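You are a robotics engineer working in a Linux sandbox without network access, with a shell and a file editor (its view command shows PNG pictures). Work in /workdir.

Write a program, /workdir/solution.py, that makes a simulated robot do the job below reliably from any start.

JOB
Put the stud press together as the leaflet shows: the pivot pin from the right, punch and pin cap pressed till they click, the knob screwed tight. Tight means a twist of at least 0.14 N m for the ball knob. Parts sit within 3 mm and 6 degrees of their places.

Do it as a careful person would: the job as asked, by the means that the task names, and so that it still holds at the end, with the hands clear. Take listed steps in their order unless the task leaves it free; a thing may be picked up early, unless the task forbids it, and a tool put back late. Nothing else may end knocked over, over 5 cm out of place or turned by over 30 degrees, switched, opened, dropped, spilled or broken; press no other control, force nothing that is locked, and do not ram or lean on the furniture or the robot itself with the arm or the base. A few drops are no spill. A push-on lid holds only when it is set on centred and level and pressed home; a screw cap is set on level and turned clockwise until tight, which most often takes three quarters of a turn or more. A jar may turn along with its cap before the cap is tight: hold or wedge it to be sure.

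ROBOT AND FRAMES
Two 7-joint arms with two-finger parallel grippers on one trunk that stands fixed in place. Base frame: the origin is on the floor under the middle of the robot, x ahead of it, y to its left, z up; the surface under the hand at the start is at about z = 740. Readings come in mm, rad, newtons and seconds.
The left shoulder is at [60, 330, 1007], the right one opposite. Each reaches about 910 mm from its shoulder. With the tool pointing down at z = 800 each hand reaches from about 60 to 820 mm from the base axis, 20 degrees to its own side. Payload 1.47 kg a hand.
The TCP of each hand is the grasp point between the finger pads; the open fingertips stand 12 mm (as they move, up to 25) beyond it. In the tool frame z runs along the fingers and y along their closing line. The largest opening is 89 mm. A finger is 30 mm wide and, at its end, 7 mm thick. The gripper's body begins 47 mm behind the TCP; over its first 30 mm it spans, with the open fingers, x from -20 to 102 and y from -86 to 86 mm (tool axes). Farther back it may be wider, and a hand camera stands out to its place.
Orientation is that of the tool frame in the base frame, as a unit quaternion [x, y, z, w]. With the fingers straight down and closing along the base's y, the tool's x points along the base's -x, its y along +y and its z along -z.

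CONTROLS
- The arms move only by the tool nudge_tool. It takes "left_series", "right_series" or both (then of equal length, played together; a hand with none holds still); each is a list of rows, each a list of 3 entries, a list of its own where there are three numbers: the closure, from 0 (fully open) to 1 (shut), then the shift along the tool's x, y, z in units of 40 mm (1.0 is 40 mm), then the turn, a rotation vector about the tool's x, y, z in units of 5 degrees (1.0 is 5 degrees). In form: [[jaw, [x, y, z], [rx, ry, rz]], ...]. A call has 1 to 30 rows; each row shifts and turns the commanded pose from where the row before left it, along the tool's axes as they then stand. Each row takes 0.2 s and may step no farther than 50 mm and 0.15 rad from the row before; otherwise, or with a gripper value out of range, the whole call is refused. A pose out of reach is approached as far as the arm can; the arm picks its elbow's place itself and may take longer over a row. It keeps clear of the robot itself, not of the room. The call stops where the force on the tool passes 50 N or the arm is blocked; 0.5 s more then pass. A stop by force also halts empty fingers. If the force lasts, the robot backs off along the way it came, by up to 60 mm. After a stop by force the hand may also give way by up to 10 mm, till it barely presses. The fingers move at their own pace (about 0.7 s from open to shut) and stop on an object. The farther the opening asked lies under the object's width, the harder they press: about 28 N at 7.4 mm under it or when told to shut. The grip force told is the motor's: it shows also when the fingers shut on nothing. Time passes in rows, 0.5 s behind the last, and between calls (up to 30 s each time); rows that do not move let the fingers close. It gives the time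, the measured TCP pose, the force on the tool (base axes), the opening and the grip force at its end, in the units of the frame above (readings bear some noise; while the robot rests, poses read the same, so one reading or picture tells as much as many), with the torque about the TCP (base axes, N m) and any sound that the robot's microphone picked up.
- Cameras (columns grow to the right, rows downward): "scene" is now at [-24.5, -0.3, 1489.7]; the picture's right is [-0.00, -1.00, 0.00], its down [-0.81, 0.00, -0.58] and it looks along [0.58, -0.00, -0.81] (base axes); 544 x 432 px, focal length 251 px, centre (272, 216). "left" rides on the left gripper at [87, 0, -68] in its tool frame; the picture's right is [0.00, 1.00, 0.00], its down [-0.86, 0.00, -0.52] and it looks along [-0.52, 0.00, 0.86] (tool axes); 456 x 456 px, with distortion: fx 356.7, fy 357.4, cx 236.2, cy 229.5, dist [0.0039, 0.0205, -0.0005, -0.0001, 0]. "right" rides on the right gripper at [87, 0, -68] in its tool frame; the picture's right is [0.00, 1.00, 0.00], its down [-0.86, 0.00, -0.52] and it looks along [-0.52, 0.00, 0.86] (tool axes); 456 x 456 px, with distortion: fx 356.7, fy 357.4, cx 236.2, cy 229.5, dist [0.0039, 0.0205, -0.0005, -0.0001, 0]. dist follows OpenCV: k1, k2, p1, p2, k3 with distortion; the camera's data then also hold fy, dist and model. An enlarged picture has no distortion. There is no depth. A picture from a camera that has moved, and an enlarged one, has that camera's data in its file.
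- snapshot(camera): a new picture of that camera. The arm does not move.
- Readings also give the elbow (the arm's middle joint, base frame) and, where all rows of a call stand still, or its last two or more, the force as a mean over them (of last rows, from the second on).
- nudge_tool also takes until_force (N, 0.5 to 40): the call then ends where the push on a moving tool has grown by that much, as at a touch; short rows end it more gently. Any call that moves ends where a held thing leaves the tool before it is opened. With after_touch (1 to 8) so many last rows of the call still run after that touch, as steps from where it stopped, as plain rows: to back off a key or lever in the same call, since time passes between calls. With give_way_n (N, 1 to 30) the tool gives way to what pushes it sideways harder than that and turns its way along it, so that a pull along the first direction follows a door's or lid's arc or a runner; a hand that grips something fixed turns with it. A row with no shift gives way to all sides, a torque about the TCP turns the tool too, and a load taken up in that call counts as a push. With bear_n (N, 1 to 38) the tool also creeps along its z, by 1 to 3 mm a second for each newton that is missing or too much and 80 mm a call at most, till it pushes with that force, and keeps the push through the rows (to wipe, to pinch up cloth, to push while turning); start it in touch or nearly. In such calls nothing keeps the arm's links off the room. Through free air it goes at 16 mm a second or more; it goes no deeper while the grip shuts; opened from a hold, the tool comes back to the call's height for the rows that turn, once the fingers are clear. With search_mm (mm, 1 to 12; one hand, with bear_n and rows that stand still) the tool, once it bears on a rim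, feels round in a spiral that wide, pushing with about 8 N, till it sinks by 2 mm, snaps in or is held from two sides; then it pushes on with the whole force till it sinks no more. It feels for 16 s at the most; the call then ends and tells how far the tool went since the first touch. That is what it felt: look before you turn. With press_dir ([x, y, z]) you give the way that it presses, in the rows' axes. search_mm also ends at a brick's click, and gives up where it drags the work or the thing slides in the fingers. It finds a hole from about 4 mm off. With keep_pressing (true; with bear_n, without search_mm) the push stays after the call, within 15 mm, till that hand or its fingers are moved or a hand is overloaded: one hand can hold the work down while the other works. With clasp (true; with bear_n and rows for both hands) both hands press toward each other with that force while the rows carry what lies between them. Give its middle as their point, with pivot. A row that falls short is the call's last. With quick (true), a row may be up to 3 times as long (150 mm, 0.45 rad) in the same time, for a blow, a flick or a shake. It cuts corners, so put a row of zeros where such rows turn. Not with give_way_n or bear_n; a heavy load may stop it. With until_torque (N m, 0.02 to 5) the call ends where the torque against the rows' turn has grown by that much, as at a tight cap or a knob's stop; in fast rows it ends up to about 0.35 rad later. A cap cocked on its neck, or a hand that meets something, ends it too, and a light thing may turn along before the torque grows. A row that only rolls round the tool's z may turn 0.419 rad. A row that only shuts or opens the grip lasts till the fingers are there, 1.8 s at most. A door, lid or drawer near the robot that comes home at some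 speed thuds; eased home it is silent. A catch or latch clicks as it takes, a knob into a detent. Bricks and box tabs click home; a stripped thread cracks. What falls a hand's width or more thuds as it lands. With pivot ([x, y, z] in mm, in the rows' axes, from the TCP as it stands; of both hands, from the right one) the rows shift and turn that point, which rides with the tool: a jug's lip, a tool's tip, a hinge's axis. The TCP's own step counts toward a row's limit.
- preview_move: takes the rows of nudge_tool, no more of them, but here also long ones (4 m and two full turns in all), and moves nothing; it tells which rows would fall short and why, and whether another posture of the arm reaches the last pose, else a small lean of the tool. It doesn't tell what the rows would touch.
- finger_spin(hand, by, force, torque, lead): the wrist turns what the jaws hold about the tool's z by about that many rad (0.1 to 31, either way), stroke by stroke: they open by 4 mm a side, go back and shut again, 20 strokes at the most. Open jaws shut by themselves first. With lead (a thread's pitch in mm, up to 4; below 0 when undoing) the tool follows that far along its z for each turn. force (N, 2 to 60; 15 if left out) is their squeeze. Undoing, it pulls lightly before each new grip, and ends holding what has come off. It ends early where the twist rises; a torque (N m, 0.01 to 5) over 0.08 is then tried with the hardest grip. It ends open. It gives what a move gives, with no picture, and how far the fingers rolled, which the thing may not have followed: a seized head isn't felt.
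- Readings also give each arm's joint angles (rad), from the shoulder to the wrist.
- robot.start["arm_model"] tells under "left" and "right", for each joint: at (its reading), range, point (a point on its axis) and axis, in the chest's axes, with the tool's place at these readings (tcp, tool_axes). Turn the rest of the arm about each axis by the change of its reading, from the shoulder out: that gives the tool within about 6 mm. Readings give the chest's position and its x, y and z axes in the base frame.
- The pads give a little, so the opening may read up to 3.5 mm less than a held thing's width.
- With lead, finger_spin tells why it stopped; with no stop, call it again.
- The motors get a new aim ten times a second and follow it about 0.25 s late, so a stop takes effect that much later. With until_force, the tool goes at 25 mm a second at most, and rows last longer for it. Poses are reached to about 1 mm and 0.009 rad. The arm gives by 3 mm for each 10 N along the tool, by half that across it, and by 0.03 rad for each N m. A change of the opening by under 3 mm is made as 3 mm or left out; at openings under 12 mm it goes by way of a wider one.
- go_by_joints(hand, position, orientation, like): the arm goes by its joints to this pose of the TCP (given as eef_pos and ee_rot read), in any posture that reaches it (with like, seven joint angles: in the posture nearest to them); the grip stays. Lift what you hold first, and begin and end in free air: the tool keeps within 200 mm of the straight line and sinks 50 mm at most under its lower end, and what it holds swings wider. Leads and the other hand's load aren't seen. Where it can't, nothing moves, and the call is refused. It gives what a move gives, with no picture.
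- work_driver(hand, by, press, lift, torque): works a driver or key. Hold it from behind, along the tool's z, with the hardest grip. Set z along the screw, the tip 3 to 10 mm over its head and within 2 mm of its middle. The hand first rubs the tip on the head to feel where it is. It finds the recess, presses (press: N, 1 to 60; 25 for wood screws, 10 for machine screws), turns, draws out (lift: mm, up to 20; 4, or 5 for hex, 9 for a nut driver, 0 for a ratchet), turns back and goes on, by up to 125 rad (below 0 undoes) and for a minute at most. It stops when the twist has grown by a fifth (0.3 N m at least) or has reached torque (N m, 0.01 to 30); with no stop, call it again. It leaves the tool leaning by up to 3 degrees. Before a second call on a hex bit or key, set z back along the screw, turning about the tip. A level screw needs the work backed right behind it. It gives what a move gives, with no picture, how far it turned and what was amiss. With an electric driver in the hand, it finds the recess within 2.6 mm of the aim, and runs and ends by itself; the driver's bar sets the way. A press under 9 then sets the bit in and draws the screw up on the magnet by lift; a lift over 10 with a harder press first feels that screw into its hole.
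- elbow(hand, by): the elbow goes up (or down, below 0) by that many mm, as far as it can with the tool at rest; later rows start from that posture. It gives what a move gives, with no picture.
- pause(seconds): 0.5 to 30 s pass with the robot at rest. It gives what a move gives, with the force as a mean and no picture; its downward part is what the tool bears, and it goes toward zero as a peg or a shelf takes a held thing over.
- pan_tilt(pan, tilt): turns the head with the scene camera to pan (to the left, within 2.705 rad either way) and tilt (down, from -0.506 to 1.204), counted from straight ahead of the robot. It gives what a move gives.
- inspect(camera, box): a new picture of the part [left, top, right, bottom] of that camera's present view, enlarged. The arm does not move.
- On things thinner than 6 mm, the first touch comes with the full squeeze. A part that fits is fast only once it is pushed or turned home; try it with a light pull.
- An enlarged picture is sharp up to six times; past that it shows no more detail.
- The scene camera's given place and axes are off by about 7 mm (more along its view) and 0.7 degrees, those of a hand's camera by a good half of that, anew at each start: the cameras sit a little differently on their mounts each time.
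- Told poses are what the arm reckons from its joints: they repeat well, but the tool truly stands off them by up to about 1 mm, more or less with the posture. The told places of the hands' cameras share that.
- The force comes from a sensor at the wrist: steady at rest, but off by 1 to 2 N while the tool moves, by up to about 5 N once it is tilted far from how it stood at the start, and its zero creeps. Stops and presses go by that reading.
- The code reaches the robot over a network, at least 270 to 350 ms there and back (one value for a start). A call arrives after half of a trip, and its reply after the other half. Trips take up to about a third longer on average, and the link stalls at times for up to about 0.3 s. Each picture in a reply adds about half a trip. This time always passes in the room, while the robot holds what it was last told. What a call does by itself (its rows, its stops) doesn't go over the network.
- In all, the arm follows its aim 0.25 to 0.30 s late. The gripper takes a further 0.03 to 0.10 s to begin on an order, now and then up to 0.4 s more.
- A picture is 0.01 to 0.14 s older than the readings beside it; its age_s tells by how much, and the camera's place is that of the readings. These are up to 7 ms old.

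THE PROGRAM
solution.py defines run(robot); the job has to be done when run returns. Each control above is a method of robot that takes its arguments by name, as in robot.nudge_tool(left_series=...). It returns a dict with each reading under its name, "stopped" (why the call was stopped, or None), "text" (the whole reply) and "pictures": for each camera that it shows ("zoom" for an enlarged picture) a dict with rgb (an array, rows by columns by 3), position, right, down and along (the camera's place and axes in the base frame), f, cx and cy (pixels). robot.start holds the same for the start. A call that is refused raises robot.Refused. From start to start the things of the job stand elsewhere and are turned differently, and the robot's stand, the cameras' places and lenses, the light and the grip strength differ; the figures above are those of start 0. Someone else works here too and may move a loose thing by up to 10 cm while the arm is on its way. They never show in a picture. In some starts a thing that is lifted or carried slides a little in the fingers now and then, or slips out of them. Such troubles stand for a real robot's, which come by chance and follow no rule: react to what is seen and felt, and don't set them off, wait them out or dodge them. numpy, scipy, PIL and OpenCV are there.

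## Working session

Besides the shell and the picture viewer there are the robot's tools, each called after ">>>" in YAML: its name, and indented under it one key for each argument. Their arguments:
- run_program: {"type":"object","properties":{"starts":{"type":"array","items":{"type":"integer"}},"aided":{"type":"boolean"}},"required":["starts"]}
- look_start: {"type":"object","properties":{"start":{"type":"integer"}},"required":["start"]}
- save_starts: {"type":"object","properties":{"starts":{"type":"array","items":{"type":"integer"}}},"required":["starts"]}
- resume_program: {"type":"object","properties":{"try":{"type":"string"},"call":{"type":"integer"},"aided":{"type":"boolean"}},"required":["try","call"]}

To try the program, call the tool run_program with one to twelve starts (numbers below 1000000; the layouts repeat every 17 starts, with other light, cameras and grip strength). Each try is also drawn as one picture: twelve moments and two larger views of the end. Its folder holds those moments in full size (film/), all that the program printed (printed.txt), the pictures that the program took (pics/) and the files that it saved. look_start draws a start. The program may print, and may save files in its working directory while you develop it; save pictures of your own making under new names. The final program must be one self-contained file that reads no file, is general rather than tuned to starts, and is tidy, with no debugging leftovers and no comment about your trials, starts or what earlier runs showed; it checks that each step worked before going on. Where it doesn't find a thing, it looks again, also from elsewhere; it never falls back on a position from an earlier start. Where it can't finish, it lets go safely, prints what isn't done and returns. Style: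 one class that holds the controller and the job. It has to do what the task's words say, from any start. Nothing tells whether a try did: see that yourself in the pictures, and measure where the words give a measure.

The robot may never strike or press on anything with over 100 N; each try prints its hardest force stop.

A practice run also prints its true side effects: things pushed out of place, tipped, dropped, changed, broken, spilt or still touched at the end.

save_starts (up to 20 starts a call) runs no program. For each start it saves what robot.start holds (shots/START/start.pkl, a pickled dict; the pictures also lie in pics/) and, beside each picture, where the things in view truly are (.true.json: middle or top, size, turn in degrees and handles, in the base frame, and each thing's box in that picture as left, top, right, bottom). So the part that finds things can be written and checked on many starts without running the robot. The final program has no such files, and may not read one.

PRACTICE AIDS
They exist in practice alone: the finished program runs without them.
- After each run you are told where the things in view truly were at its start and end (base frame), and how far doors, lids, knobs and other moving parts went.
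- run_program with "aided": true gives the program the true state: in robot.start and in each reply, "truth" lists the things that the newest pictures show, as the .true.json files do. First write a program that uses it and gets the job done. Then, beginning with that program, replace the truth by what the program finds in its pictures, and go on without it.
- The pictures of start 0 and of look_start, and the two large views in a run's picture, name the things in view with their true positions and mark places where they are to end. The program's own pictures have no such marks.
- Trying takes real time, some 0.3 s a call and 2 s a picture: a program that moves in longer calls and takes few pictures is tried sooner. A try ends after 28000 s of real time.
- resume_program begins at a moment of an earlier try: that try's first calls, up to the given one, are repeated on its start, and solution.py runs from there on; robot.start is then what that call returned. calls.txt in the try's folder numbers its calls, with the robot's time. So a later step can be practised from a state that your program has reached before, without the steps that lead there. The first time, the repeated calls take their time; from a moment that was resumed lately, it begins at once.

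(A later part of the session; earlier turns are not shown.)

```bash
cd /workdir; cat > tools_list.py <<'E'
import json,glob,pickle
import numpy as np
for s in range(17):
    t=json.load(open(f'shots/{s}/pics/000_scene.true.json'))['things']
    st=pickle.load(open(f'shots/{s}/start.pkl','rb'))
    print('START',s, st['left_eef_pos'], st['right_eef_pos'], st.get('chest position'))
    for x in t:
        print('   ',x['name'].ljust(22),x['centre'],x.get('size'),x.get('yaw'),x.get('tilt'),x.get('foot_top_z'))
E
python3 tools_list.py; python3 -c "
import pickle
st=pickle.load(open('/workdir/shots/0/start.pkl','rb'))
for k,v in st.items():
    if k!='pictures': print(k,':',v)
print({k:{a:(b if a!='rgb' else b.shape) for a,b in v.items()} for k,v in st['pictures'].items()})
"
```

```text
START 0 [380.9, 89.7, 1120.7] [343.2, -188.7, 1112.9] [0.1, 0.2, 1006.9]
    cup die                [450.0, -235.0, 791.0] [24.0, 24.0, 24.0] -90.0 0 [779.0, 803.0]
    return spring          [640.0, 61.0, 752.0] [26.0, 26.0, 26.0] -87.0 90 [737.0, 768.0]
    press ram              [516.0, 111.0, 797.0] [28.0, 28.0, 96.0] -79.0 0 [749.0, 845.0]
    press lever            [477.0, -155.0, 765.0] [24.0, 187.0, 32.0] -90.0 0 [749.0, 781.0]
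    pivot pin              [560.0, -235.0, 777.0] [20.0, 20.0, 53.0] 90.0 180 [751.0, 804.0]
    stud punch             [505.0, -235.0, 792.0] [18.0, 18.0, 25.0] -90.0 0 [780.0, 805.0]
    pin cap                [463.0, 137.0, 756.0] [18.0, 18.0, 15.0] -43.0 0 [749.0, 764.0]
    ball knob              [403.0, 54.0, 768.0] [34.0, 34.0, 39.0] -170.0 0 [749.0, 788.0]
    press frame            [480.0, -40.0, 857.0] [110.0, 230.0, 217.0] -90.0 0 [749.0, 966.0]
    press board            [475.0, -40.0, 765.0] [490.0, 280.0, 51.0] -90.0 0 [740.0, 791.0]
    yellow t-shirt         [410.0, -427.0, 766.0] None None None None
    folded teal t-shirt    [485.0, 336.0, 770.0] [180.0, 199.0, 20.0] -89.0 0 [760.0, 781.0]
START 1 [421.1, 191.7, 1074.4] [424.0, -185.6, 1024.5] [-0.1, -0.0, 1007.1]
    cup die                [400.0, -185.0, 791.0] [24.0, 24.0, 24.0] -90.0 0 [779.0, 803.0]
    return spring          [308.0, 117.0, 762.0] [26.0, 26.0, 26.0] -117.0 0 [749.0, 775.0]
    press ram              [399.0, 244.0, 797.0] [28.0, 28.0, 96.0] 9.0 0 [749.0, 845.0]
    press lever            [355.0, -98.0, 765.0] [24.0, 187.0, 32.0] -108.0 0 [749.0, 781.0]
    pivot pin              [510.0, -185.0, 777.0] [20.0, 20.0, 53.0] 90.0 180 [751.0, 804.0]
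    stud punch             [455.0, -185.0, 792.0] [18.0, 18.0, 25.0] -90.0 0 [780.0, 805.0]
    pin cap                [275.0, 169.0, 747.0] [18.0, 18.0, 15.0] 164.0 0 [740.0, 755.0]
    ball knob              [340.0, 177.0, 768.0] [34.0, 34.0, 39.0] -152.0 0 [749.0, 788.0]
    press frame            [430.0, 10.0, 857.0] [110.0, 230.0, 217.0] -90.0 0 [749.0, 966.0]
    press board            [425.0, 10.0, 765.0] [490.0, 280.0, 51.0] -90.0 0 [740.0, 791.0]
    yellow t-shirt         [360.0, -377.0, 766.0] None None None None
    shirt tray             [470.0, -385.0, 760.0] [244.0, 456.0, 40.0] -90.0 0 [740.0, 780.0]
    red t-shirt            [586.0, -377.0, 767.0] None None None None
    folded teal t-shirt    [435.0, 386.0, 770.0] [180.0, 199.0, 20.0] -89.0 0 [760.0, 781.0]
    folded teal t-shirt    [441.0, 392.0, 750.0] [180.0, 199.0, 20.0] -91.0 0 [737.0, 762.0]
    stud press leaflet     [785.0, 255.0, 873.0] [420.0, 193.0, 265.0] -107.0 0 [740.0, 1005.0]
START 2 [427.5, 176.6, 1051.5] [355.5, -162.7, 1116.6] [-0.2, -0.1, 1007.1]
    cup die                [400.0, -185.0, 791.0] [24.0, 24.0, 24.0] -90.0 0 [779.0, 803.0]
    return spring          [352.0, 231.0, 762.0] [26.0, 26.0, 26.0] -166.0 0 [749.0, 775.0]
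    press ram              [461.0, 131.0, 797.0] [28.0, 28.0, 96.0] -64.0 0 [749.0, 845.0]
    press lever            [500.0, -122.0, 765.0] [24.0, 187.0, 32.0] -85.0 0 [749.0, 781.0]
    pivot pin              [510.0, -185.0, 777.0] [20.0, 20.0, 53.0] 90.0 180 [751.0, 804.0]
    stud punch             [455.0, -185.0, 792.0] [18.0, 18.0, 25.0] -90.0 0 [780.0, 805.0]
    pin cap                [401.0, 187.0, 756.0] [18.0, 18.0, 15.0] -108.0 0 [749.0, 764.0]
    ball knob              [304.0, 104.0, 768.0] [34.0, 34.0, 39.0] 15.0 0 [749.0, 788.0]
    press frame            [430.0, 10.0, 857.0] [110.0, 230.0, 217.0] -90.0 0 [749.0, 966.0]
    folded teal t-shirt    [435.0, 386.0, 770.0] [180.0, 199.0, 20.0] -89.0 0 [760.0, 781.0]
    stud press leaflet     [700.0, 260.0, 873.0] [420.0, 193.0, 265.0] -85.0 0 [740.0, 1005.0]
    press board            [425.0, 10.0, 765.0] [490.0, 280.0, 51.0] -90.0 0 [740.0, 791.0]
    folded teal t-shirt    [441.0, 391.0, 750.0] [180.0, 199.0, 20.0] -91.0 0 [737.0, 762.0]
    yellow t-shirt         [360.0, -377.0, 766.0] None None None None
    shirt tray             [470.0, -385.0, 760.0] [244.0, 456.0, 40.0] -90.0 0 [740.0, 780.0]
START 3 [360.1, 152.4, 1095.2] [411.0, -213.2, 1087.0] [-0.1, -0.1, 1007.0]
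    cup die                [450.0, -235.0, 791.0] [24.0, 24.0, 24.0] -90.0 0 [779.0, 803.0]
    return spring          [347.0, 101.0, 762.0] [26.0, 26.0, 26.0] -147.0 0 [749.0, 775.0]
    press ram              [673.0, 196.0, 752.0] [28.0, 28.0, 96.0] 105.0 93 [733.0, 771.0]
    press lever            [425.0, -187.0, 765.0] [24.0, 187.0, 32.0] 95.0 0 [749.0, 781.0]
    pivot pin              [560.0, -235.0, 777.0] [20.0, 20.0, 53.0] 90.0 180 [751.0, 804.0]
    stud punch             [505.0, -235.0, 792.0] [18.0, 18.0, 25.0] -90.0 0 [780.0, 805.0]
    pin cap                [430.0, 110.0, 756.0] [18.0, 18.0, 15.0] 60.0 0 [749.0, 764.0]
    ball knob              [483.0, 56.0, 768.0] [34.0, 34.0, 39.0] -88.0 0 [749.0, 788.0]
    press frame            [480.0, -40.0, 857.0] [110.0, 230.0, 217.0] -90.0 0 [749.0, 966.0]
    press board            [475.0, -40.0, 765.0] [490.0, 280.0, 51.0] -90.0 0 [740.0, 791.0]
    yellow t-shirt         [410.0, -427.0, 766.0] None None None None
    folded teal t-shirt    [485.0, 336.0, 770.0] [180.0, 199.0, 20.0] -89.0 0 [760.0, 781.0]
    folded teal t-shirt    [491.0, 342.0, 750.0] [180.0, 199.0, 20.0] -91.0 0 [737.0, 762.0]
    shirt tray             [520.0, -435.0, 760.0] [244.0, 456.0, 40.0] -90.0 0 [740.0, 780.0]
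    red t-shirt            [636.0, -427.0, 767.0] None None None None
START 4 [411.9, 211.3, 1063.8] [372.9, -119.1, 1115.8] [0.0, -0.1, 1007.0]
    cup die                [400.0, -135.0, 791.0] [24.0, 24.0, 24.0] -90.0 0 [779.0, 803.0]
    return spring          [301.0, 283.0, 762.0] [26.0, 26.0, 26.0] -23.0 0 [749.0, 775.0]
    press ram              [539.0, 207.0, 797.0] [28.0, 28.0, 96.0] -136.0 0 [749.0, 845.0]
    press lever            [427.0, -55.0, 765.0] [24.0, 187.0, 32.0] -90.0 0 [749.0, 781.0]
    pivot pin              [510.0, -135.0, 777.0] [20.0, 20.0, 53.0] 90.0 180 [751.0, 804.0]
    stud punch             [455.0, -135.0, 792.0] [18.0, 18.0, 25.0] -90.0 0 [780.0, 805.0]
    pin cap                [415.0, 288.0, 756.0] [18.0, 18.0, 15.0] 16.0 0 [749.0, 764.0]
    ball knob              [432.0, 239.0, 768.0] [34.0, 34.0, 39.0] 162.0 0 [749.0, 788.0]
    press frame            [430.0, 60.0, 857.0] [110.0, 230.0, 217.0] -90.0 0 [749.0, 966.0]
    press board            [425.0, 60.0, 765.0] [490.0, 280.0, 51.0] -90.0 0 [740.0, 791.0]
    folded teal t-shirt    [435.0, 436.0, 770.0] [180.0, 199.0, 20.0] -89.0 0 [760.0, 781.0]
    folded teal t-shirt    [441.0, 442.0, 750.0] [180.0, 199.0, 20.0] -91.0 0 [737.0, 762.0]
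    yellow t-shirt         [360.0, -327.0, 766.0] None None None None
    stud press leaflet     [765.0, 311.0, 873.0] [420.0, 193.0, 265.0] -98.0 0 [740.0, 1005.0]
    shirt tray             [470.0, -335.0, 760.0] [244.0, 456.0, 40.0] -90.0 0 [740.0, 780.0]
START 5 [359.8, 155.1, 1123.9] [370.8, -127.6, 1079.9] [-0.0, -0.1, 1006.9]
    cup die                [500.0, -135.0, 791.0] [24.0, 24.0, 24.0] -90.0 0 [779.0, 803.0]
    return spring          [617.0, 296.0, 762.0] [26.0, 26.0, 26.0] -26.0 0 [749.0, 775.0]
    press ram              [406.0, 234.0, 797.0] [28.0, 28.0, 96.0] -177.0 0 [749.0, 845.0]
    press lever            [630.0, -67.0, 765.0] [24.0, 187.0, 32.0] -106.0 0 [749.0, 781.0]
    pivot pin              [610.0, -135.0, 777.0] [20.0, 20.0, 53.0] 90.0 180 [751.0, 804.0]
    stud punch             [555.0, -135.0, 792.0] [18.0, 18.0, 25.0] -90.0 0 [780.0, 805.0]
    pin cap                [507.0, 214.0, 756.0] [18.0, 18.0, 15.0] 178.0 0 [749.0, 764.0]
    ball knob              [419.0, 161.0, 768.0] [34.0, 34.0, 39.0] -39.0 0 [749.0, 788.0]
    yellow t-shirt         [460.0, -327.0, 766.0] None None None None
    press frame            [530.0, 60.0, 857.0] [110.0, 230.0, 217.0] -90.0 0 [749.0, 966.0]
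    press board            [525.0, 60.0, 765.0] [490.0, 280.0, 51.0] -90.0 0 [740.0, 791.0]
    shirt tray             [570.0, -335.0, 760.0] [244.0, 456.0, 40.0] -90.0 0 [740.0, 780.0]
START 6 [377.5, 104.3, 1127.5] [395.4, -240.3, 1045.1] [0.1, -0.1, 1007.0]
    cup die                [450.0, -235.0, 791.0] [24.0, 24.0, 24.0] -90.0 0 [779.0, 803.0]
    return spring          [383.0, 151.0, 762.0] [26.0, 26.0, 26.0] -77.0 0 [749.0, 775.0]
    press ram              [570.0, 56.0, 797.0] [28.0, 28.0, 96.0] 127.0 0 [749.0, 845.0]
    press lever            [477.0, -155.0, 765.0] [24.0, 187.0, 32.0] -90.0 0 [749.0, 781.0]
    pivot pin              [560.0, -235.0, 777.0] [20.0, 20.0, 53.0] 90.0 180 [751.0, 804.0]
    stud punch             [505.0, -235.0, 792.0] [18.0, 18.0, 25.0] -90.0 0 [780.0, 805.0]
    pin cap                [440.0, 188.0, 756.0] [18.0, 18.0, 15.0] 152.0 0 [749.0, 764.0]
    ball knob              [465.0, 120.0, 768.0] [34.0, 34.0, 39.0] 110.0 0 [749.0, 788.0]
    yellow t-shirt         [410.0, -427.0, 766.0] None None None None
    press frame            [480.0, -40.0, 857.0] [110.0, 230.0, 217.0] -90.0 0 [749.0, 966.0]
    press board            [475.0, -40.0, 765.0] [490.0, 280.0, 51.0] -90.0 0 [740.0, 791.0]
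    shirt tray             [520.0, -435.0, 760.0] [244.0, 456.0, 40.0] -90.0 0 [740.0, 780.0]
    red t-shirt            [636.0, -427.0, 767.0] None None None None
    folded teal t-shirt    [485.0, 336.0, 770.0] [180.0, 199.0, 20.0] -89.0 0 [760.0, 781.0]
START 7 [429.5, 172.5, 1026.6] [419.5, -196.0, 1023.8] [0.1, 0.1, 1006.9]
    cup die                [500.0, -185.0, 791.0] [24.0, 24.0, 24.0] -90.0 0 [779.0, 803.0]
    return spring          [555.0, 217.0, 762.0] [26.0, 26.0, 26.0] 111.0 0 [749.0, 775.0]
    press ram              [653.0, 240.0, 797.0] [28.0, 28.0, 96.0] -101.0 0 [749.0, 845.0]
    press lever            [527.0, -105.0, 765.0] [24.0, 187.0, 32.0] -90.0 0 [749.0, 781.0]
    pivot pin              [610.0, -185.0, 777.0] [20.0, 20.0, 53.0] 90.0 180 [751.0, 804.0]
    stud punch             [555.0, -185.0, 792.0] [18.0, 18.0, 25.0] -90.0 0 [780.0, 805.0]
    pin cap                [389.0, 232.0, 756.0] [18.0, 18.0, 15.0] 138.0 0 [749.0, 764.0]
    ball knob              [483.0, 167.0, 768.0] [34.0, 34.0, 39.0] -109.0 0 [749.0, 788.0]
    press frame            [530.0, 10.0, 857.0] [110.0, 230.0, 217.0] -90.0 0 [749.0, 966.0]
    yellow t-shirt         [460.0, -377.0, 766.0] None None None None
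    press board            [525.0, 10.0, 765.0] [490.0, 280.0, 51.0] -90.0 0 [740.0, 791.0]
    folded teal t-shirt    [535.0, 386.0, 770.0] [180.0, 199.0, 20.0] -89.0 0 [760.0, 781.0]
    shirt tray             [570.0, -385.0, 760.0] [244.0, 456.0, 40.0] -90.0 0 [740.0, 780.0]
    folded teal t-shirt    [541.0, 392.0, 750.0] [180.0, 199.0, 20.0] -91.0 0 [737.0, 762.0]
    red t-shirt            [686.0, -377.0, 767.0] None None None None
START 8 [437.9, 149.5, 1022.8] [367.4, -135.6, 1081.8] [-0.0, -0.1, 1007.0]
    cup die                [400.0, -185.0, 791.0] [24.0, 24.0, 24.0] -90.0 0 [779.0, 803.0]
    return spring          [534.0, 112.0, 762.0] [26.0, 26.0, 26.0] -76.0 0 [749.0, 775.0]
    press ram              [233.0, 60.0, 751.0] [28.0, 28.0, 96.0] 114.0 93 [732.0, 771.0]
    press lever            [346.0, -120.0, 765.0] [24.0, 187.0, 32.0] -99.0 0 [749.0, 781.0]
    pivot pin              [510.0, -185.0, 777.0] [20.0, 20.0, 53.0] 90.0 180 [751.0, 804.0]
    stud punch             [455.0, -185.0, 792.0] [18.0, 18.0, 25.0] -90.0 0 [780.0, 805.0]
    pin cap                [434.0, 246.0, 756.0] [18.0, 18.0, 15.0] 65.0 0 [749.0, 764.0]
    ball knob              [313.0, 158.0, 768.0] [34.0, 34.0, 39.0] 165.0 0 [749.0, 788.0]
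    press frame            [430.0, 10.0, 857.0] [110.0, 230.0, 217.0] -90.0 0 [749.0, 966.0]
    press board            [425.0, 10.0, 765.0] [490.0, 280.0, 51.0] -90.0 0 [740.0, 791.0]
    folded teal t-shirt    [435.0, 386.0, 770.0] [180.0, 199.0, 20.0] -89.0 0 [760.0, 781.0]
    folded teal t-shirt    [441.0, 392.0, 750.0] [180.0, 199.0, 20.0] -91.0 0 [737.0, 762.0]
    stud press leaflet     [734.0, 284.0, 873.0] [420.0, 193.0, 265.0] -106.0 0 [740.0, 1005.0]
    yellow t-shirt         [360.0, -377.0, 766.0] None None None None
    shirt tray             [470.0, -385.0, 760.0] [244.0, 456.0, 40.0] -90.0 0 [740.0, 780.0]
START 9 [414.9, 203.0, 1047.8] [435.9, -155.9, 1029.5] [-0.1, -0.1, 1007.0]
    cup die                [400.0, -135.0, 791.0] [24.0, 24.0, 24.0] -90.0 0 [779.0, 803.0]
    return spring          [309.0, 245.0, 762.0] [26.0, 26.0, 26.0] -35.0 0 [749.0, 775.0]
    press ram              [612.0, 200.0, 782.0] [28.0, 28.0, 96.0] 156.0 48 [736.0, 827.0]
    press lever            [427.0, -55.0, 765.0] [24.0, 187.0, 32.0] -90.0 0 [749.0, 781.0]
    pivot pin              [510.0, -135.0, 777.0] [20.0, 20.0, 53.0] 90.0 180 [751.0, 804.0]
    stud punch             [455.0, -135.0, 792.0] [18.0, 18.0, 25.0] -90.0 0 [780.0, 805.0]
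    pin cap                [373.0, 218.0, 756.0] [18.0, 18.0, 15.0] 91.0 0 [749.0, 764.0]
    ball knob              [296.0, 159.0, 768.0] [34.0, 34.0, 39.0] 26.0 0 [749.0, 788.0]
    press frame            [430.0, 60.0, 857.0] [110.0, 230.0, 217.0] -90.0 0 [749.0, 966.0]
    yellow t-shirt         [360.0, -327.0, 766.0] None None None None
    shirt tray             [470.0, -335.0, 760.0] [244.0, 456.0, 40.0] -90.0 0 [740.0, 780.0]
    press board            [425.0, 60.0, 765.0] [490.0, 280.0, 51.0] -90.0 0 [740.0, 791.0]
    red t-shirt            [585.0, -327.0, 767.0] None None None None
    folded teal t-shirt    [435.0, 436.0, 770.0] [180.0, 199.0, 20.0] -89.0 0 [760.0, 781.0]
    folded teal t-shirt    [441.0, 442.0, 750.0] [180.0, 199.0, 20.0] -91.0 0 [737.0, 762.0]
    stud press leaflet     [737.0, 344.0, 873.0] [420.0, 193.0, 265.0] -99.0 0 [740.0, 1005.0]
START 10 [365.9, 139.0, 1077.7] [356.9, -160.8, 1126.8] [0.2, -0.1, 1007.0]
    cup die                [450.0, -185.0, 791.0] [24.0, 24.0, 24.0] -90.0 0 [779.0, 803.0]
    return spring          [502.0, 187.0, 762.0] [26.0, 26.0, 26.0] 178.0 0 [749.0, 775.0]
    press ram              [385.0, 115.0, 797.0] [28.0, 28.0, 96.0] 103.0 0 [749.0, 845.0]
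    press lever            [476.0, -105.0, 765.0] [24.0, 187.0, 32.0] -90.0 0 [749.0, 781.0]
    pivot pin              [560.0, -185.0, 777.0] [20.0, 20.0, 53.0] 90.0 180 [751.0, 804.0]
    stud punch             [505.0, -185.0, 792.0] [18.0, 18.0, 25.0] -90.0 0 [780.0, 805.0]
    pin cap                [458.0, 190.0, 756.0] [18.0, 18.0, 15.0] -12.0 0 [749.0, 764.0]
    ball knob              [468.0, 122.0, 768.0] [34.0, 34.0, 39.0] 131.0 0 [749.0, 788.0]
    press frame            [480.0, 10.0, 857.0] [110.0, 230.0, 217.0] -90.0 0 [749.0, 966.0]
    press board            [475.0, 10.0, 765.0] [490.0, 280.0, 51.0] -90.0 0 [740.0, 791.0]
    folded teal t-shirt    [485.0, 386.0, 770.0] [180.0, 199.0, 20.0] -89.0 0 [760.0, 781.0]
    yellow t-shirt         [410.0, -377.0, 766.0] None None None None
    folded teal t-shirt    [491.0, 391.0, 750.0] [180.0, 199.0, 20.0] -91.0 0 [737.0, 762.0]
START 11 [447.7, 116.9, 1025.9] [408.4, -217.8, 1039.2] [-0.0, 0.2, 1007.0]
    cup die                [450.0, -235.0, 791.0] [24.0, 24.0, 24.0] -90.0 0 [779.0, 803.0]
    return spring          [396.0, 107.0, 762.0] [26.0, 26.0, 26.0] -112.0 0 [749.0, 775.0]
    press ram              [675.0, 34.0, 752.0] [28.0, 28.0, 96.0] 90.0 93 [731.0, 773.0]
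    press lever            [477.0, -155.0, 765.0] [24.0, 187.0, 32.0] -90.0 0 [749.0, 781.0]
    pivot pin              [560.0, -235.0, 777.0] [20.0, 20.0, 53.0] 90.0 180 [751.0, 804.0]
    stud punch             [505.0, -235.0, 792.0] [18.0, 18.0, 25.0] -90.0 0 [780.0, 805.0]
    pin cap                [448.0, 197.0, 756.0] [18.0, 18.0, 15.0] -180.0 0 [749.0, 764.0]
    ball knob              [342.0, 114.0, 768.0] [34.0, 34.0, 39.0] -85.0 0 [749.0, 788.0]
    press frame            [480.0, -40.0, 857.0] [110.0, 230.0, 217.0] -90.0 0 [749.0, 966.0]
    press board            [475.0, -40.0, 765.0] [490.0, 280.0, 51.0] -90.0 0 [740.0, 791.0]
    folded teal t-shirt    [485.0, 336.0, 770.0] [180.0, 199.0, 20.0] -89.0 0 [760.0, 781.0]
    yellow t-shirt         [410.0, -427.0, 766.0] None None None None
    folded teal t-shirt    [491.0, 342.0, 750.0] [180.0, 199.0, 20.0] -91.0 0 [737.0, 762.0]
    shirt tray             [520.0, -435.0, 760.0] [244.0, 456.0, 40.0] -90.0 0 [740.0, 780.0]
    red t-shirt            [636.0, -427.0, 767.0] None None None None
    stud press leaflet     [830.0, 215.0, 873.0] [420.0, 193.0, 265.0] -76.0 0 [740.0, 1005.0]
START 12 [438.2, 149.2, 1054.8] [409.6, -214.9, 1061.1] [0.0, 0.0, 1006.9]
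    cup die                [450.0, -235.0, 791.0] [24.0, 24.0, 24.0] -90.0 0 [779.0, 803.0]
    return spring          [341.0, 114.0, 762.0] [26.0, 26.0, 26.0] -120.0 0 [749.0, 775.0]
    press ram              [263.0, 30.0, 750.0] [28.0, 28.0, 96.0] -98.0 95 [727.0, 774.0]
    press lever            [487.0, -152.0, 765.0] [24.0, 187.0, 32.0] 92.0 0 [749.0, 781.0]
    pivot pin              [560.0, -235.0, 777.0] [20.0, 20.0, 53.0] 90.0 180 [751.0, 804.0]
    stud punch             [505.0, -235.0, 792.0] [18.0, 18.0, 25.0] -90.0 0 [780.0, 805.0]
    pin cap                [392.0, 202.0, 756.0] [18.0, 18.0, 15.0] 130.0 0 [749.0, 764.0]
    ball knob              [458.0, 113.0, 768.0] [34.0, 34.0, 39.0] 95.0 0 [749.0, 788.0]
    press frame            [480.0, -40.0, 857.0] [110.0, 230.0, 217.0] -90.0 0 [749.0, 966.0]
    folded teal t-shirt    [485.0, 336.0, 770.0] [180.0, 199.0, 20.0] -89.0 0 [760.0, 781.0]
    press board            [475.0, -40.0, 765.0] [490.0, 280.0, 51.0] -90.0 0 [740.0, 791.0]
    yellow t-shirt         [410.0, -427.0, 766.0] None None None None
    folded teal t-shirt    [491.0, 342.0, 750.0] [180.0, 199.0, 20.0] -91.0 0 [737.0, 762.0]
    stud press leaflet     [749.0, 236.0, 873.0] [420.0, 193.0, 265.0] -86.0 0 [740.0, 1005.0]
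    shirt tray             [520.0, -435.0, 760.0] [244.0, 456.0, 40.0] -90.0 0 [740.0, 780.0]
    red t-shirt            [636.0, -427.0, 767.0] None None None None
START 13 [379.0, 98.7, 1116.4] [351.6, -301.1, 1123.8] [-0.1, 0.1, 1006.9]
    cup die                [450.0, -235.0, 791.0] [24.0, 24.0, 24.0] -90.0 0 [779.0, 803.0]
    return spring          [606.0, 110.0, 762.0] [26.0, 26.0, 26.0] 57.0 0 [749.0, 775.0]
    press ram              [373.0, -184.0, 797.0] [28.0, 28.0, 96.0] 72.0 0 [749.0, 845.0]
    press lever            [513.0, -167.0, 765.0] [24.0, 187.0, 32.0] -100.0 0 [749.0, 781.0]
    pivot pin              [560.0, -235.0, 777.0] [20.0, 20.0, 53.0] 90.0 180 [751.0, 804.0]
    stud punch             [505.0, -235.0, 792.0] [18.0, 18.0, 25.0] -90.0 0 [780.0, 805.0]
    pin cap                [446.0, 133.0, 756.0] [18.0, 18.0, 15.0] 144.0 0 [749.0, 764.0]
    ball knob              [320.0, 114.0, 759.0] [34.0, 34.0, 39.0] -110.0 0 [740.0, 779.0]
    press frame            [480.0, -40.0, 857.0] [110.0, 230.0, 217.0] -90.0 0 [749.0, 966.0]
    yellow t-shirt         [410.0, -427.0, 766.0] None None None None
    press board            [475.0, -40.0, 765.0] [490.0, 280.0, 51.0] -90.0 0 [740.0, 791.0]
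    folded teal t-shirt    [485.0, 336.0, 770.0] [180.0, 199.0, 20.0] -89.0 0 [760.0, 781.0]
    shirt tray             [520.0, -435.0, 760.0] [244.0, 456.0, 40.0] -90.0 0 [740.0, 780.0]
START 14 [384.6, 73.4, 1081.8] [415.1, -293.6, 1132.5] [-0.1, -0.1, 1007.0]
    cup die                [500.0, -235.0, 791.0] [24.0, 24.0, 24.0] -90.0 0 [779.0, 803.0]
    return spring          [532.0, 55.0, 762.0] [26.0, 26.0, 26.0] -90.0 0 [749.0, 775.0]
    press ram              [680.0, -50.0, 788.0] [28.0, 28.0, 96.0] -31.0 0 [740.0, 836.0]
    press lever            [527.0, -155.0, 765.0] [24.0, 187.0, 32.0] -90.0 0 [749.0, 781.0]
    pivot pin              [610.0, -235.0, 777.0] [20.0, 20.0, 53.0] 90.0 180 [751.0, 804.0]
    stud punch             [555.0, -235.0, 792.0] [18.0, 18.0, 25.0] -90.0 0 [780.0, 805.0]
    pin cap                [352.0, 127.0, 747.0] [18.0, 18.0, 15.0] 54.0 180 [740.0, 755.0]
    ball knob              [459.0, 92.0, 768.0] [34.0, 34.0, 39.0] 16.0 0 [749.0, 788.0]
    press frame            [530.0, -40.0, 857.0] [110.0, 230.0, 217.0] -90.0 0 [749.0, 966.0]
    press board            [525.0, -40.0, 765.0] [490.0, 280.0, 51.0] -90.0 0 [740.0, 791.0]
    yellow t-shirt         [460.0, -427.0, 766.0] None None None None
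    folded teal t-shirt    [535.0, 336.0, 770.0] [180.0, 199.0, 20.0] -89.0 0 [760.0, 781.0]
    shirt tray             [570.0, -435.0, 760.0] [244.0, 456.0, 40.0] -90.0 0 [740.0, 780.0]
START 15 [373.1, 118.1, 1073.2] [352.4, -171.2, 1127.0] [0.0, 0.1, 1007.0]
    cup die                [450.0, -185.0, 791.0] [24.0, 24.0, 24.0] -90.0 0 [779.0, 803.0]
    return spring          [605.0, 141.0, 762.0] [26.0, 26.0, 26.0] 144.0 0 [749.0, 775.0]
    press ram              [478.0, 155.0, 797.0] [28.0, 28.0, 96.0] 112.0 0 [749.0, 845.0]
    press lever            [364.0, -100.0, 765.0] [24.0, 187.0, 32.0] -96.0 0 [749.0, 781.0]
    pivot pin              [560.0, -185.0, 777.0] [20.0, 20.0, 53.0] 90.0 180 [751.0, 804.0]
    stud punch             [505.0, -185.0, 792.0] [18.0, 18.0, 25.0] -90.0 0 [780.0, 805.0]
    pin cap                [368.0, 197.0, 756.0] [18.0, 18.0, 15.0] 10.0 0 [749.0, 764.0]
    ball knob              [388.0, 144.0, 768.0] [34.0, 34.0, 39.0] -160.0 0 [749.0, 788.0]
    press frame            [480.0, 10.0, 857.0] [110.0, 230.0, 217.0] -90.0 0 [749.0, 966.0]
    press board            [475.0, 10.0, 765.0] [490.0, 280.0, 51.0] -90.0 0 [740.0, 791.0]
    folded teal t-shirt    [485.0, 386.0, 770.0] [180.0, 199.0, 20.0] -89.0 0 [760.0, 781.0]
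    yellow t-shirt         [410.0, -377.0, 766.0] None None None None
    folded teal t-shirt    [491.0, 391.0, 750.0] [180.0, 199.0, 20.0] -91.0 0 [737.0, 762.0]
START 16 [359.1, 156.0, 1094.5] [365.3, -140.9, 1123.1] [-0.1, -0.1, 1007.0]
    cup die                [400.0, -185.0, 791.0] [24.0, 24.0, 24.0] -90.0 0 [779.0, 803.0]
    return spring          [333.0, 228.0, 762.0] [26.0, 26.0, 26.0] -100.0 0 [749.0, 775.0]
    press ram              [484.0, 196.0, 797.0] [28.0, 28.0, 96.0] 158.0 0 [749.0, 845.0]
    press lever            [426.0, -105.0, 765.0] [24.0, 187.0, 32.0] -90.0 0 [749.0, 781.0]
    pivot pin              [510.0, -185.0, 777.0] [20.0, 20.0, 53.0] 90.0 180 [751.0, 804.0]
    stud punch             [455.0, -185.0, 792.0] [18.0, 18.0, 25.0] -90.0 0 [780.0, 805.0]
    pin cap                [396.0, 224.0, 756.0] [18.0, 18.0, 15.0] -143.0 0 [749.0, 764.0]
    ball knob              [406.0, 158.0, 768.0] [34.0, 34.0, 39.0] -155.0 0 [749.0, 788.0]
    press frame            [430.0, 10.0, 857.0] [110.0, 230.0, 217.0] -90.0 0 [749.0, 966.0]
    press board            [425.0, 10.0, 765.0] [490.0, 280.0, 51.0] -90.0 0 [740.0, 791.0]
    folded teal t-shirt    [435.0, 386.0, 770.0] [180.0, 199.0, 20.0] -89.0 0 [760.0, 781.0]
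    folded teal t-shirt    [441.0, 391.0, 750.0] [180.0, 199.0, 20.0] -91.0 0 [737.0, 762.0]
    yellow t-shirt         [360.0, -377.0, 766.0] None None None None
    stud press leaflet     [697.0, 270.0, 873.0] [420.0, 193.0, 265.0] -88.0 0 [740.0, 1005.0]
stopped : None
text : time: 0.0
left_eef_pos: [380.9, 89.7, 1120.7]
left_ee_rot: [0.0, 1.0, 0.0, 0.0]
left_ft_force: [0.0, 0.0, 0.0]
left_ft_torque: [0.0, 0.0, 0.0]
left_grip_width: 88.8
left_gripper_force: 0.1
left_joint angles: [0.667, -0.246, -0.019, 1.857, -0.005, 1.531, -2.494]
left_elbow: [44.9, 342.9, 1304.1]
right_eef_pos: [343.2, -188.7, 1112.9]
right_ee_rot: [-0.001, 1.0, 0.0, 0.0]
right_ft_force: [0.0, 0.0, 0.0]
right_ft_torque: [0.0, 0.0, 0.0]
right_grip_width: 88.8
right_gripper_force: 0.0
right_joint angles: [1.11, -0.609, -0.435, 2.105, -0.244, 1.6, -2.403]
right_elbow: [23.1, -455.0, 1274.8]
chest position: [0.1, 0.2, 1006.9]
chest axes: [[1.0, 0.0004, 0.0], [-0.0004, 1.0, 0.0], [0.0, 0.0, 1.0]]
head pan, tilt: [-0.005, 0.949]
time : 0.0
left_eef_pos : [380.9, 89.7, 1120.7]
left_ee_rot : [0.0, 1.0, 0.0, 0.0]
left_ft_force : [0.0, 0.0, 0.0]
left_ft_torque : [0.0, 0.0, 0.0]
left_grip_width : 88.8
left_gripper_force : 0.1
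left_joint angles : [0.667, -0.246, -0.019, 1.857, -0.005, 1.531, -2.494]
left_elbow : [44.9, 342.9, 1304.1]
right_eef_pos : [343.2, -188.7, 1112.9]
right_ee_rot : [-0.001, 1.0, 0.0, 0.0]
right_ft_force : [0.0, 0.0, 0.0]
right_ft_torque : [0.0, 0.0, 0.0]
right_grip_width : 88.8
right_gripper_force : 0.0
right_joint angles : [1.11, -0.609, -0.435, 2.105, -0.244, 1.6, -2.403]
right_elbow : [23.1, -455.0, 1274.8]
chest position : [0.1, 0.2, 1006.9]
chest axes : [[1.0, 0.0004, 0.0], [-0.0004, 1.0, 0.0], [0.0, 0.0, 1.0]]
head pan, tilt : [-0.005, 0.949]
arm_model : {'left': {'at': [0.66689, -0.24574, -0.0199, 1.85686, -0.00489, 1.5303, -2.49477], 'range': [[-3.05433, 3.05433], [-2.02458, 2.05949], [-3.05433, 3.05433], [-0.05236, 3.15905], [-3.05433, 3.05433], [-1.65806, 3.10669], [-3.05433, 3.05433]], 'point': [[60.0, 330.0, 0.0], [60.0, 330.0, 0.0], [4.0, 374.1, 284.2], [44.6, 343.4, 297.0], [320.3, 135.3, 360.6], [320.3, 135.3, 360.6], [380.9, 89.5, 263.6]], 'axis': [[0.0, 0.0, -1.0], [0.6186, 0.7857, 0.0], [0.1912, -0.1505, -0.97], [0.6033, 0.7975, -0.0049], [-0.7968, 0.6029, 0.0403], [0.6034, 0.7974, 0.0001], [-0.0002, 0.0001, 1.0]], 'slides': [False, False, False, False, False, False, False], 'tcp': [380.9, 89.5, 113.8], 'tool_axes': [[-1.0, 0.0009, -0.0002], [0.0009, 1.0, -0.0001], [0.0002, -0.0001, -1.0]]}, 'right': {'at': [1.10916, -0.60929, -0.43476, 2.10487, -0.24365, 1.60029, -2.40402], 'range': [[-3.05433, 3.05433], [-2.02458, 2.05949], [-3.05433, 3.05433], [-0.05236, 3.15905], [-3.05433, 3.05433], [-1.65806, 3.10669], [-3.05433, 3.05433]], 'point': [[60.0, -330.0, 0.0], [60.0, -330.0, 0.0], [-14.7, -480.1, 240.3], [22.5, -455.0, 267.5], [286.7, -240.0, 352.8], [286.7, -240.0, 352.8], [342.9, -188.9, 255.8]], 'axis': [[0.0, 0.0, 1.0], [-0.8953, 0.4454, 0.0], [-0.2549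, -0.5124, 0.82], [-0.6582, 0.7132, 0.241], [0.7395, 0.6726, 0.0294], [-0.6729, 0.7398, -0.0001], [0.0, -0.0001, -1.0]], 'slides': [False, False, False, False, False, False, False], 'tcp': [342.9, -188.9, 106.0], 'tool_axes': [[-1.0, -0.0005, 0.0], [-0.0005, 1.0, -0.0001], [0.0, -0.0001, -1.0]]}}
{'scene': {'position': array([-2.4500e+01, -3.0000e-01,  1.4897e+03]), 'right': array([-0.0043, -1.    ,  0.    ]), 'down': array([-0.8129,  0.0035, -0.5824]), 'along': array([ 0.5824, -0.0025, -0.8129]), 'f': 251.2, 'cx': 272.0, 'cy': 216.0, 'age_s': 0.093, 'rgb': (432, 544, 3)}, 'right': {'position': array([ 255.9, -189.6, 1180.4]), 'right': array([-1.4e-03,  1.0e+00, -7.0e-04]), 'down': array([0.8558, 0.0016, 0.5173]), 'along': array([ 5.173e-01,  2.000e-04, -8.558e-01]), 'f': 356.7, 'cx': 236.2, 'cy': 229.5, 'fy': 357.4, 'dist': array([ 0.0039,  0.0205, -0.0005, -0.0001,  0.    ]), 'model': 'radial', 'age_s': 0.084, 'rgb': (456, 456, 3)}, 'left': {'position': array([ 294.9,   88.7, 1189. ]), 'right': array([-2.e-04,  1.e+00, -5.e-04]), 'down': array([8.557e-01, 5.000e-04, 5.175e-01]), 'along': array([ 5.175e-01, -3.000e-04, -8.557e-01]), 'f': 356.7, 'cx': 236.2, 'cy': 229.5, 'fy': 357.4, 'dist': array([ 0.0039,  0.0205, -0.0005, -0.0001,  0.    ]), 'model': 'radial', 'age_s': 0.116, 'rgb': (456, 456, 3)}}
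```

```bash
cd /workdir; python3 -c "
from PIL import Image
W=Image.new('RGB',(544*3,432*3))
for i in range(9):
    W.paste(Image.open(f'shots/{i}/pics/000_scene.png'),((i%3)*544,(i//3)*432))
W.save('m1.png')
W=Image.new('RGB',(544*3,432*3))
for i in range(8):
    W.paste(Image.open(f'shots/{i+9}/pics/000_scene.png'),((i%3)*544,(i//3)*432))
W.save('m2.png')
"
```

```text
(no output)
```

View /workdir/m1.png

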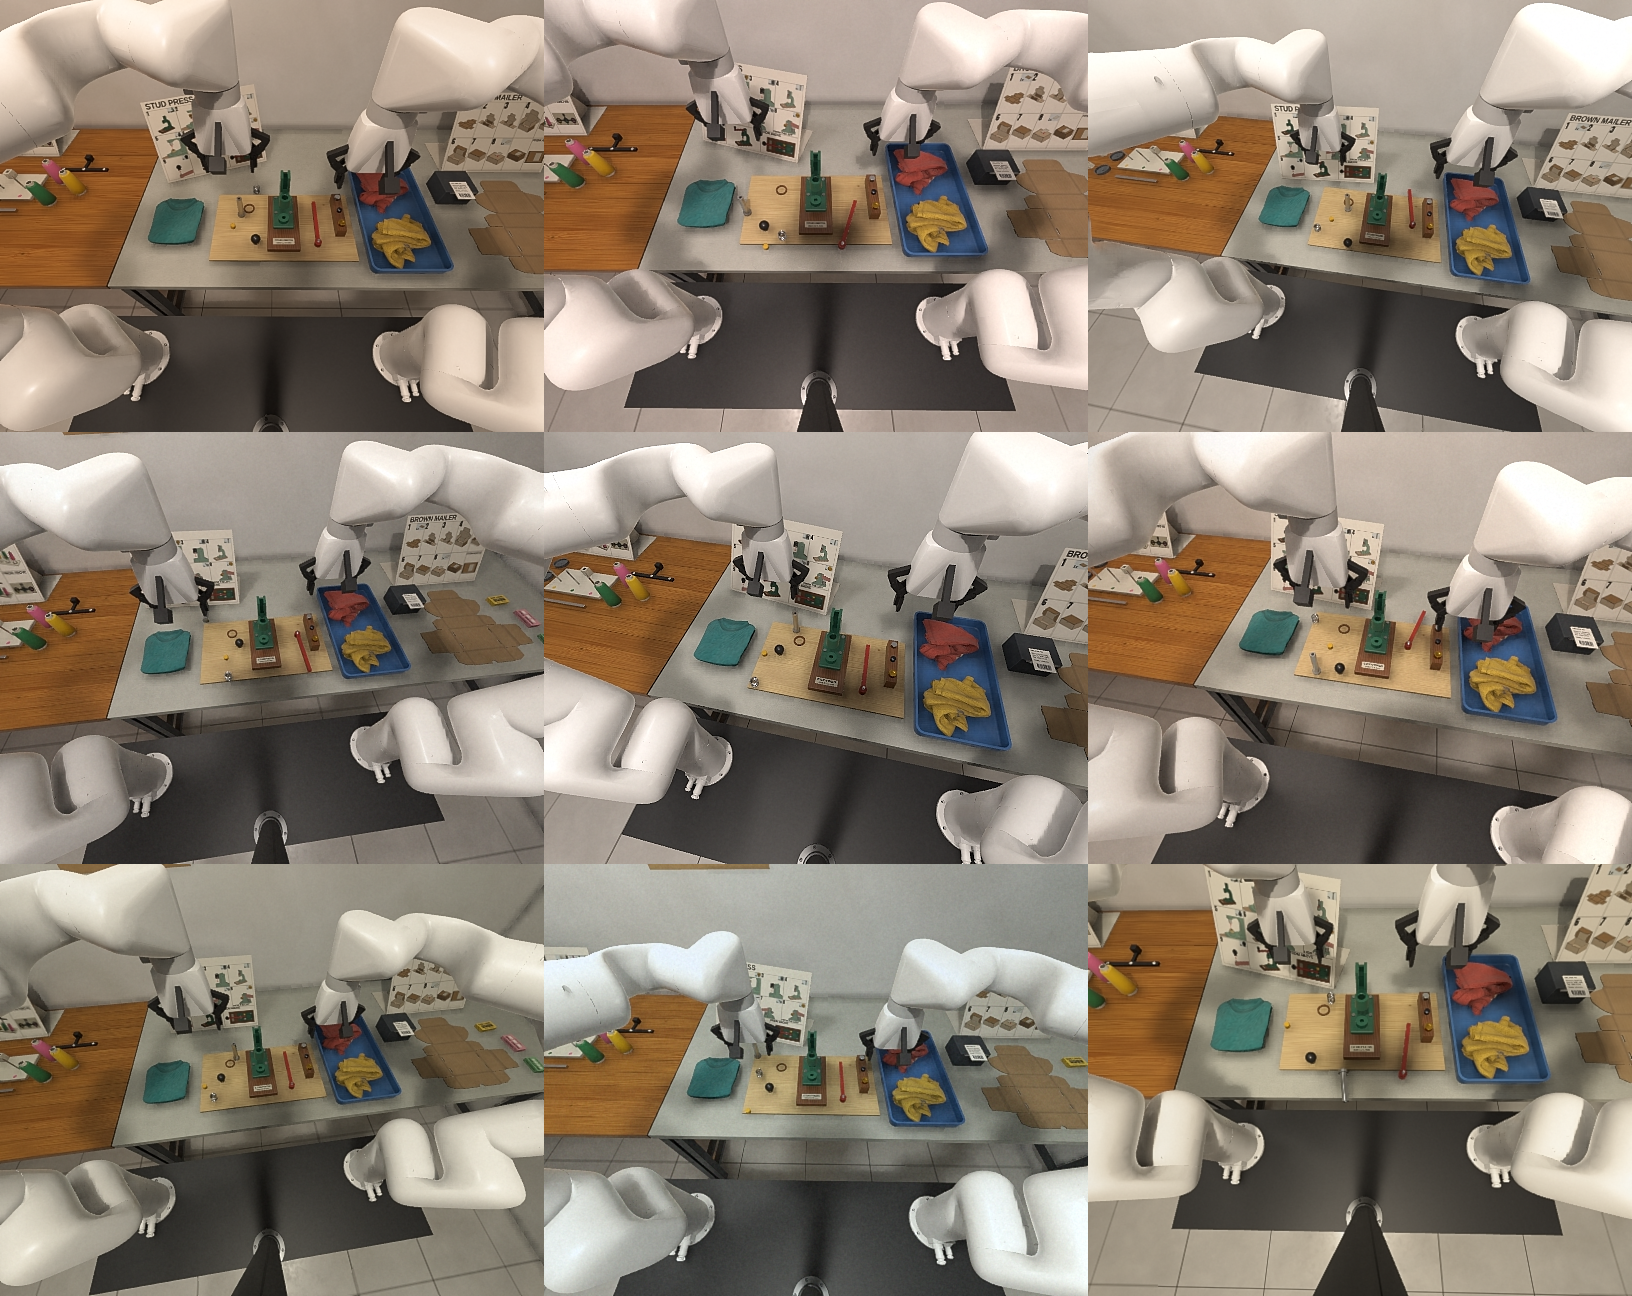

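```bash
cd /workdir; mkdir -p dev; cat > dev/lib.py <<'E'
import numpy as np, cv2
from scipy.spatial.transform import Rotation as Rot
from PIL import Image
def unit(v):
    v=np.asarray(v,float); return v/np.linalg.norm(v)
def frame(z,y):
    z=unit(z); y=np.asarray(y,float); y=unit(y-z*(y@z)); return np.column_stack([np.cross(y,z),y,z])
class X:
    def __init__(s,robot):
        s.r=robot; s.last=robot.start; s.jaw={'left':0.,'right':0.}
    def pose(s,h):
        return np.array(s.last[h+'_eef_pos'],float), Rot.from_quat(s.last[h+'_ee_rot']).as_matrix()
    def rows(s,h,p,R,jaw,step=40,ang=0.14):
        p0,R0=s.pose(h)
        rv=Rot.from_matrix(R0.T@R).as_rotvec()
        n=max(1,int(np.ceil(max(np.linalg.norm(p-p0)/step,np.linalg.norm(rv)/ang))))
        out=[];Rc=R0
        for i in range(n):
            out.append([jaw,(Rc.T@(p-p0)/n/40).tolist(),(np.degrees(rv)/n/5).tolist()])
            Rc=Rc@Rot.from_rotvec(rv/n).as_matrix()
        return out
    def move(s,h,p,R=None,jaw=None,step=40,**k):
        if R is None: R=s.pose(h)[1]
        if jaw is not None: s.jaw[h]=jaw
        rows=s.rows(h,np.asarray(p,float),R,s.jaw[h],step)
        for i in range(0,len(rows),30):
            s.last=s.r.nudge_tool(**{h+'_series':rows[i:i+30]},**k)
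            if s.last['stopped']: print('stopped',s.last['stopped']);break
        print(h,'err',np.round(s.pose(h)[0]-p,1),np.round(np.degrees(Rot.from_matrix(s.pose(h)[1].T@R).magnitude()),2),s.last[h+'_joint angles'])
        return s.last
    def look(s,h,target,dirn,dist,right):
        """put hand camera at target - dirn*dist looking along dirn with picture right = right"""
        along=unit(dirn); right=np.asarray(right,float); right=unit(right-along*(right@along)); down=np.cross(along,right)
        C=np.column_stack([right,down,along])
        T=np.column_stack([[0,1,0],[-0.8557,0,-0.5175],[-0.5175,0,0.8557]])
        R=C@T.T
        p=np.asarray(target,float)-along*dist-R@np.array([87,0,-68.])
        return p,R
    def save(s,name,pic):
        Image.fromarray(pic['rgb']).save(name+'.png')
    def truth(s,name):
        for t in s.r.start['truth']:
            if t['name']==name: return t
E
cat > dev/e1.py <<'E'
def run(robot):
    x=X(robot)
    print([t for t in robot.start['truth'] if 'leaflet' in t['name']])
    p,R=x.pose('left'); x.move('left',[300,420,1100])
    x.move('right',[300,-420,1100])
    print(x.last['text'])
    r=robot.snapshot(camera='scene')
    print(r['truth'][0].keys())
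    L=[t for t in r['truth'] if 'press leaflet' in t['name']][0]
    print(L)
    b=L['box']
    robot.inspect(camera='scene',box=[b[0]-5,b[1]-5,b[2]+5,b[3]+5])
    F=[t for t in r['truth'] if 'press board' in t['name']][0]
    b=F['box']
    robot.inspect(camera='scene',box=[b[0]-5,b[1]-35,b[2]+5,b[3]+5])
    p,R=x.look('left',[700,260,873],[1,0,-0.5],380,[0,-1,0])
    print(p,R)
    r=robot.go_by_joints(hand='left',position=p.tolist(),orientation=Rot.from_matrix(R).as_quat().tolist())
    print(r['text'])
    robot.snapshot(camera='left')
    for b in ([0,60,228,288],[228,60,456,288],[0,170,228,398],[228,170,456,398]):
        robot.inspect(camera='left',box=b)
E
cat dev/lib.py dev/e1.py > solution.py
```

```text
(no output)
```

>>> run_program:
  starts: [2]
  aided: true

```text
start 2: the program crashed; ended at 6 s after 3 calls; force stops 0; side effects: none; picture: runs/002_start2/film.png
truly, at the start (base frame, mm): cup die middle [400.0, -185.0, 791.0], turned -90.0 degrees; return spring middle [352.0, 231.0, 762.0], turned -166.0 degrees; press ram middle [461.0, 131.0, 797.0], turned -64.0 degrees; press lever middle [500.0, -122.0, 765.0], turned -85.0 degrees; pivot pin middle [510.0, -185.0, 777.0], turned 90.0 degrees; stud punch middle [455.0, -185.0, 792.0], turned -90.0 degrees; pin cap middle [401.0, 187.0, 756.0], turned -108.0 degrees; ball knob middle [304.0, 104.0, 768.0], turned 15.0 degrees; press frame middle [430.0, 10.0, 857.0], turned -90.0 degrees; folded teal t-shirt middle [435.0, 386.0, 770.0], turned -89.0 degrees; stud press leaflet middle [700.0, 260.0, 873.0], turned -85.0 degrees; press board middle [425.0, 10.0, 765.0], turned -90.0 degrees; folded teal t-shirt middle [441.0, 391.0, 750.0], turned -91.0 degrees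; yellow t-shirt middle [360.0, -377.0, 766.0], its own corners (two of the hem, then the upper outer ends) [[416.0, -332.0, 760.0], [413.0, -364.0, 745.0], [357.0, -349.0, 745.0], [414.0, -481.0, 745.0]], the middle of its top edge [326.0, -393.0, 748.0], 23% lying open; shirt tray middle [470.0, -385.0, 760.0], turned -90.0 degrees
truly, at the end (base frame, mm): cup die middle [400.0, -185.0, 791.0], turned -90.0 degrees; return spring middle [352.0, 231.0, 762.0], turned -166.0 degrees; press ram middle [461.0, 131.0, 797.0], turned -64.0 degrees; press lever middle [500.0, -122.0, 765.0], turned -85.0 degrees; pivot pin middle [510.0, -185.0, 777.0], turned 90.0 degrees; stud punch middle [455.0, -185.0, 792.0], turned -90.0 degrees; pin cap middle [401.0, 187.0, 756.0], turned -108.0 degrees; ball knob middle [304.0, 104.0, 768.0], turned 15.0 degrees; yellow t-shirt middle [360.0, -377.0, 766.0], its own corners (two of the hem, then the upper outer ends) [[416.0, -332.0, 760.0], [413.0, -364.0, 745.0], [357.0, -349.0, 745.0], [414.0, -481.0, 745.0]], the middle of its top edge [326.0, -393.0, 748.0], 23% lying open; folded teal t-shirt middle [435.0, 386.0, 770.0], turned -89.0 degrees; folded teal t-shirt middle [441.0, 391.0, 750.0], turned -91.0 degrees; shirt tray middle [470.0, -385.0, 760.0], turned -90.0 degrees; address label middle [533.0, -635.0, 815.0], turned -90.0 degrees; red t-shirt middle [585.0, -378.0, 767.0], its own corners (two of the hem, then the upper outer ends) [[674.0, -358.0, 746.0], [604.0, -299.0, 759.0], [530.0, -290.0, 755.0], [620.0, -479.0, 745.0]], the middle of its top edge [478.0, -345.0, 758.0], 24% lying open; brown mailer left inner wall middle [365.0, -681.0, 741.0], turned to 0.0 degrees (shut 90.0, open 0.0)
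truly, parts that move: brown mailer left inner wall turns from 90 (shut) to 0 (open) degrees: 0 at the start, 0 to 0 on the way, 0 at the end
[{'name': 'stud press leaflet', 'centre': [700.0, 260.0, 873.0], 'size': [420.0, 193.0, 265.0], 'yaw': -85.0, 'tilt': 0, 'foot_top_z': [740.0, 1005.0]}]
left err [-0.3  0.5  0.1] 0.34 [0.756, -1.021, -0.565, 2.241, -0.487, 1.808, -2.834]
right err [-0.1  0.4  0.4] 0.11 [0.864, -1.079, -0.588, 2.232, -0.536, 1.859, -2.756]
time: 5.3
left_eef_pos: [299.9, 420.3, 1100.2]
left_ee_rot: [0.001, 1.0, 0.0, 0.0]
left_ft_force: [0.0, -0.3, 0.0]
left_ft_torque: [0.05, -0.01, 0.01]
left_grip_width: 88.9
left_gripper_force: 0.0
left_joint angles: [0.756, -1.016, -0.564, 2.239, -0.487, 1.81, -2.833]
left_elbow: [-85.1, 505.2, 1199.0]
right_eef_pos: [299.9, -419.6, 1100.4]
right_ee_rot: [-0.002, 1.0, 0.001, 0.002]
right_ft_force: [0.0, 0.2, 0.0]
right_ft_torque: [-0.03, -0.01, 0.0]
right_grip_width: 88.9
right_gripper_force: 0.0
right_joint angles: [0.864, -1.079, -0.588, 2.232, -0.536, 1.859, -2.756]
right_elbow: [-72.1, -530.1, 1184.1]
right joints allow a turn about the tool's z of: [6.283, -1.222]
chest position: [-0.2, -0.1, 1007.1]
chest axes: [[1.0, 0.0, 0.0], [0.0, 1.0, 0.0], [0.0, 0.0, 1.0]]
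head pan, tilt: [0.152, 1.025]
dict_keys(['name', 'centre', 'size', 'yaw', 'tilt', 'foot_top_z'])
Traceback (most recent call last):
  File "solution.py", line 52, in run
    L=[t for t in r['truth'] if 'press leaflet' in t['name']][0]
      ~~~~~~~~~~~~~~~~~~~~~~~~~~~~~~~~~~~~~~~~~~~~~~~~~~~~~~~^^^
IndexError: list index out of range
```

```bash
cd /workdir; ls -R runs/002_start2 | head -40; cat runs/002_start2/calls.txt | cut -c1-200; cat > dev/e1.py <<'E'
def run(robot):
    x=X(robot)
    x.move('left',[300,420,1100])
    x.move('right',[300,-420,1100])
    p,R=x.look('left',[700,260,873],[1,0,-0.5],380,[0,-1,0])
    print(p,R)
    r=robot.go_by_joints(hand='left',position=p.tolist(),orientation=Rot.from_matrix(R).as_quat().tolist())
    print(r['text'])
    robot.snapshot(camera='left')
    for b in ([0,60,228,288],[228,60,456,288],[0,170,228,398],[228,170,456,398]):
        robot.inspect(camera='left',box=b)
    robot.snapshot(camera='scene')
E
cat dev/lib.py dev/e1.py > solution.py
```

```text
runs/002_start2:
calls.txt
film
film.png
pics
printed.txt
solution.py

runs/002_start2/film:
00_0s.png
01_0s.png
02_5s.png
03_5s.png
04_5s.png
05_5s.png
06_6s.png
07_6s.png
08_6s.png
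09_6s.png
10_6s.png
11_6s.png

runs/002_start2/pics:
000_left.json
000_left.png
000_right.json
000_right.png
000_scene.json
000_scene.png
004_scene.json
004_scene.png
1 2.2 s nudge_tool
2 5.3 s nudge_tool
3 5.6 s snapshot
```

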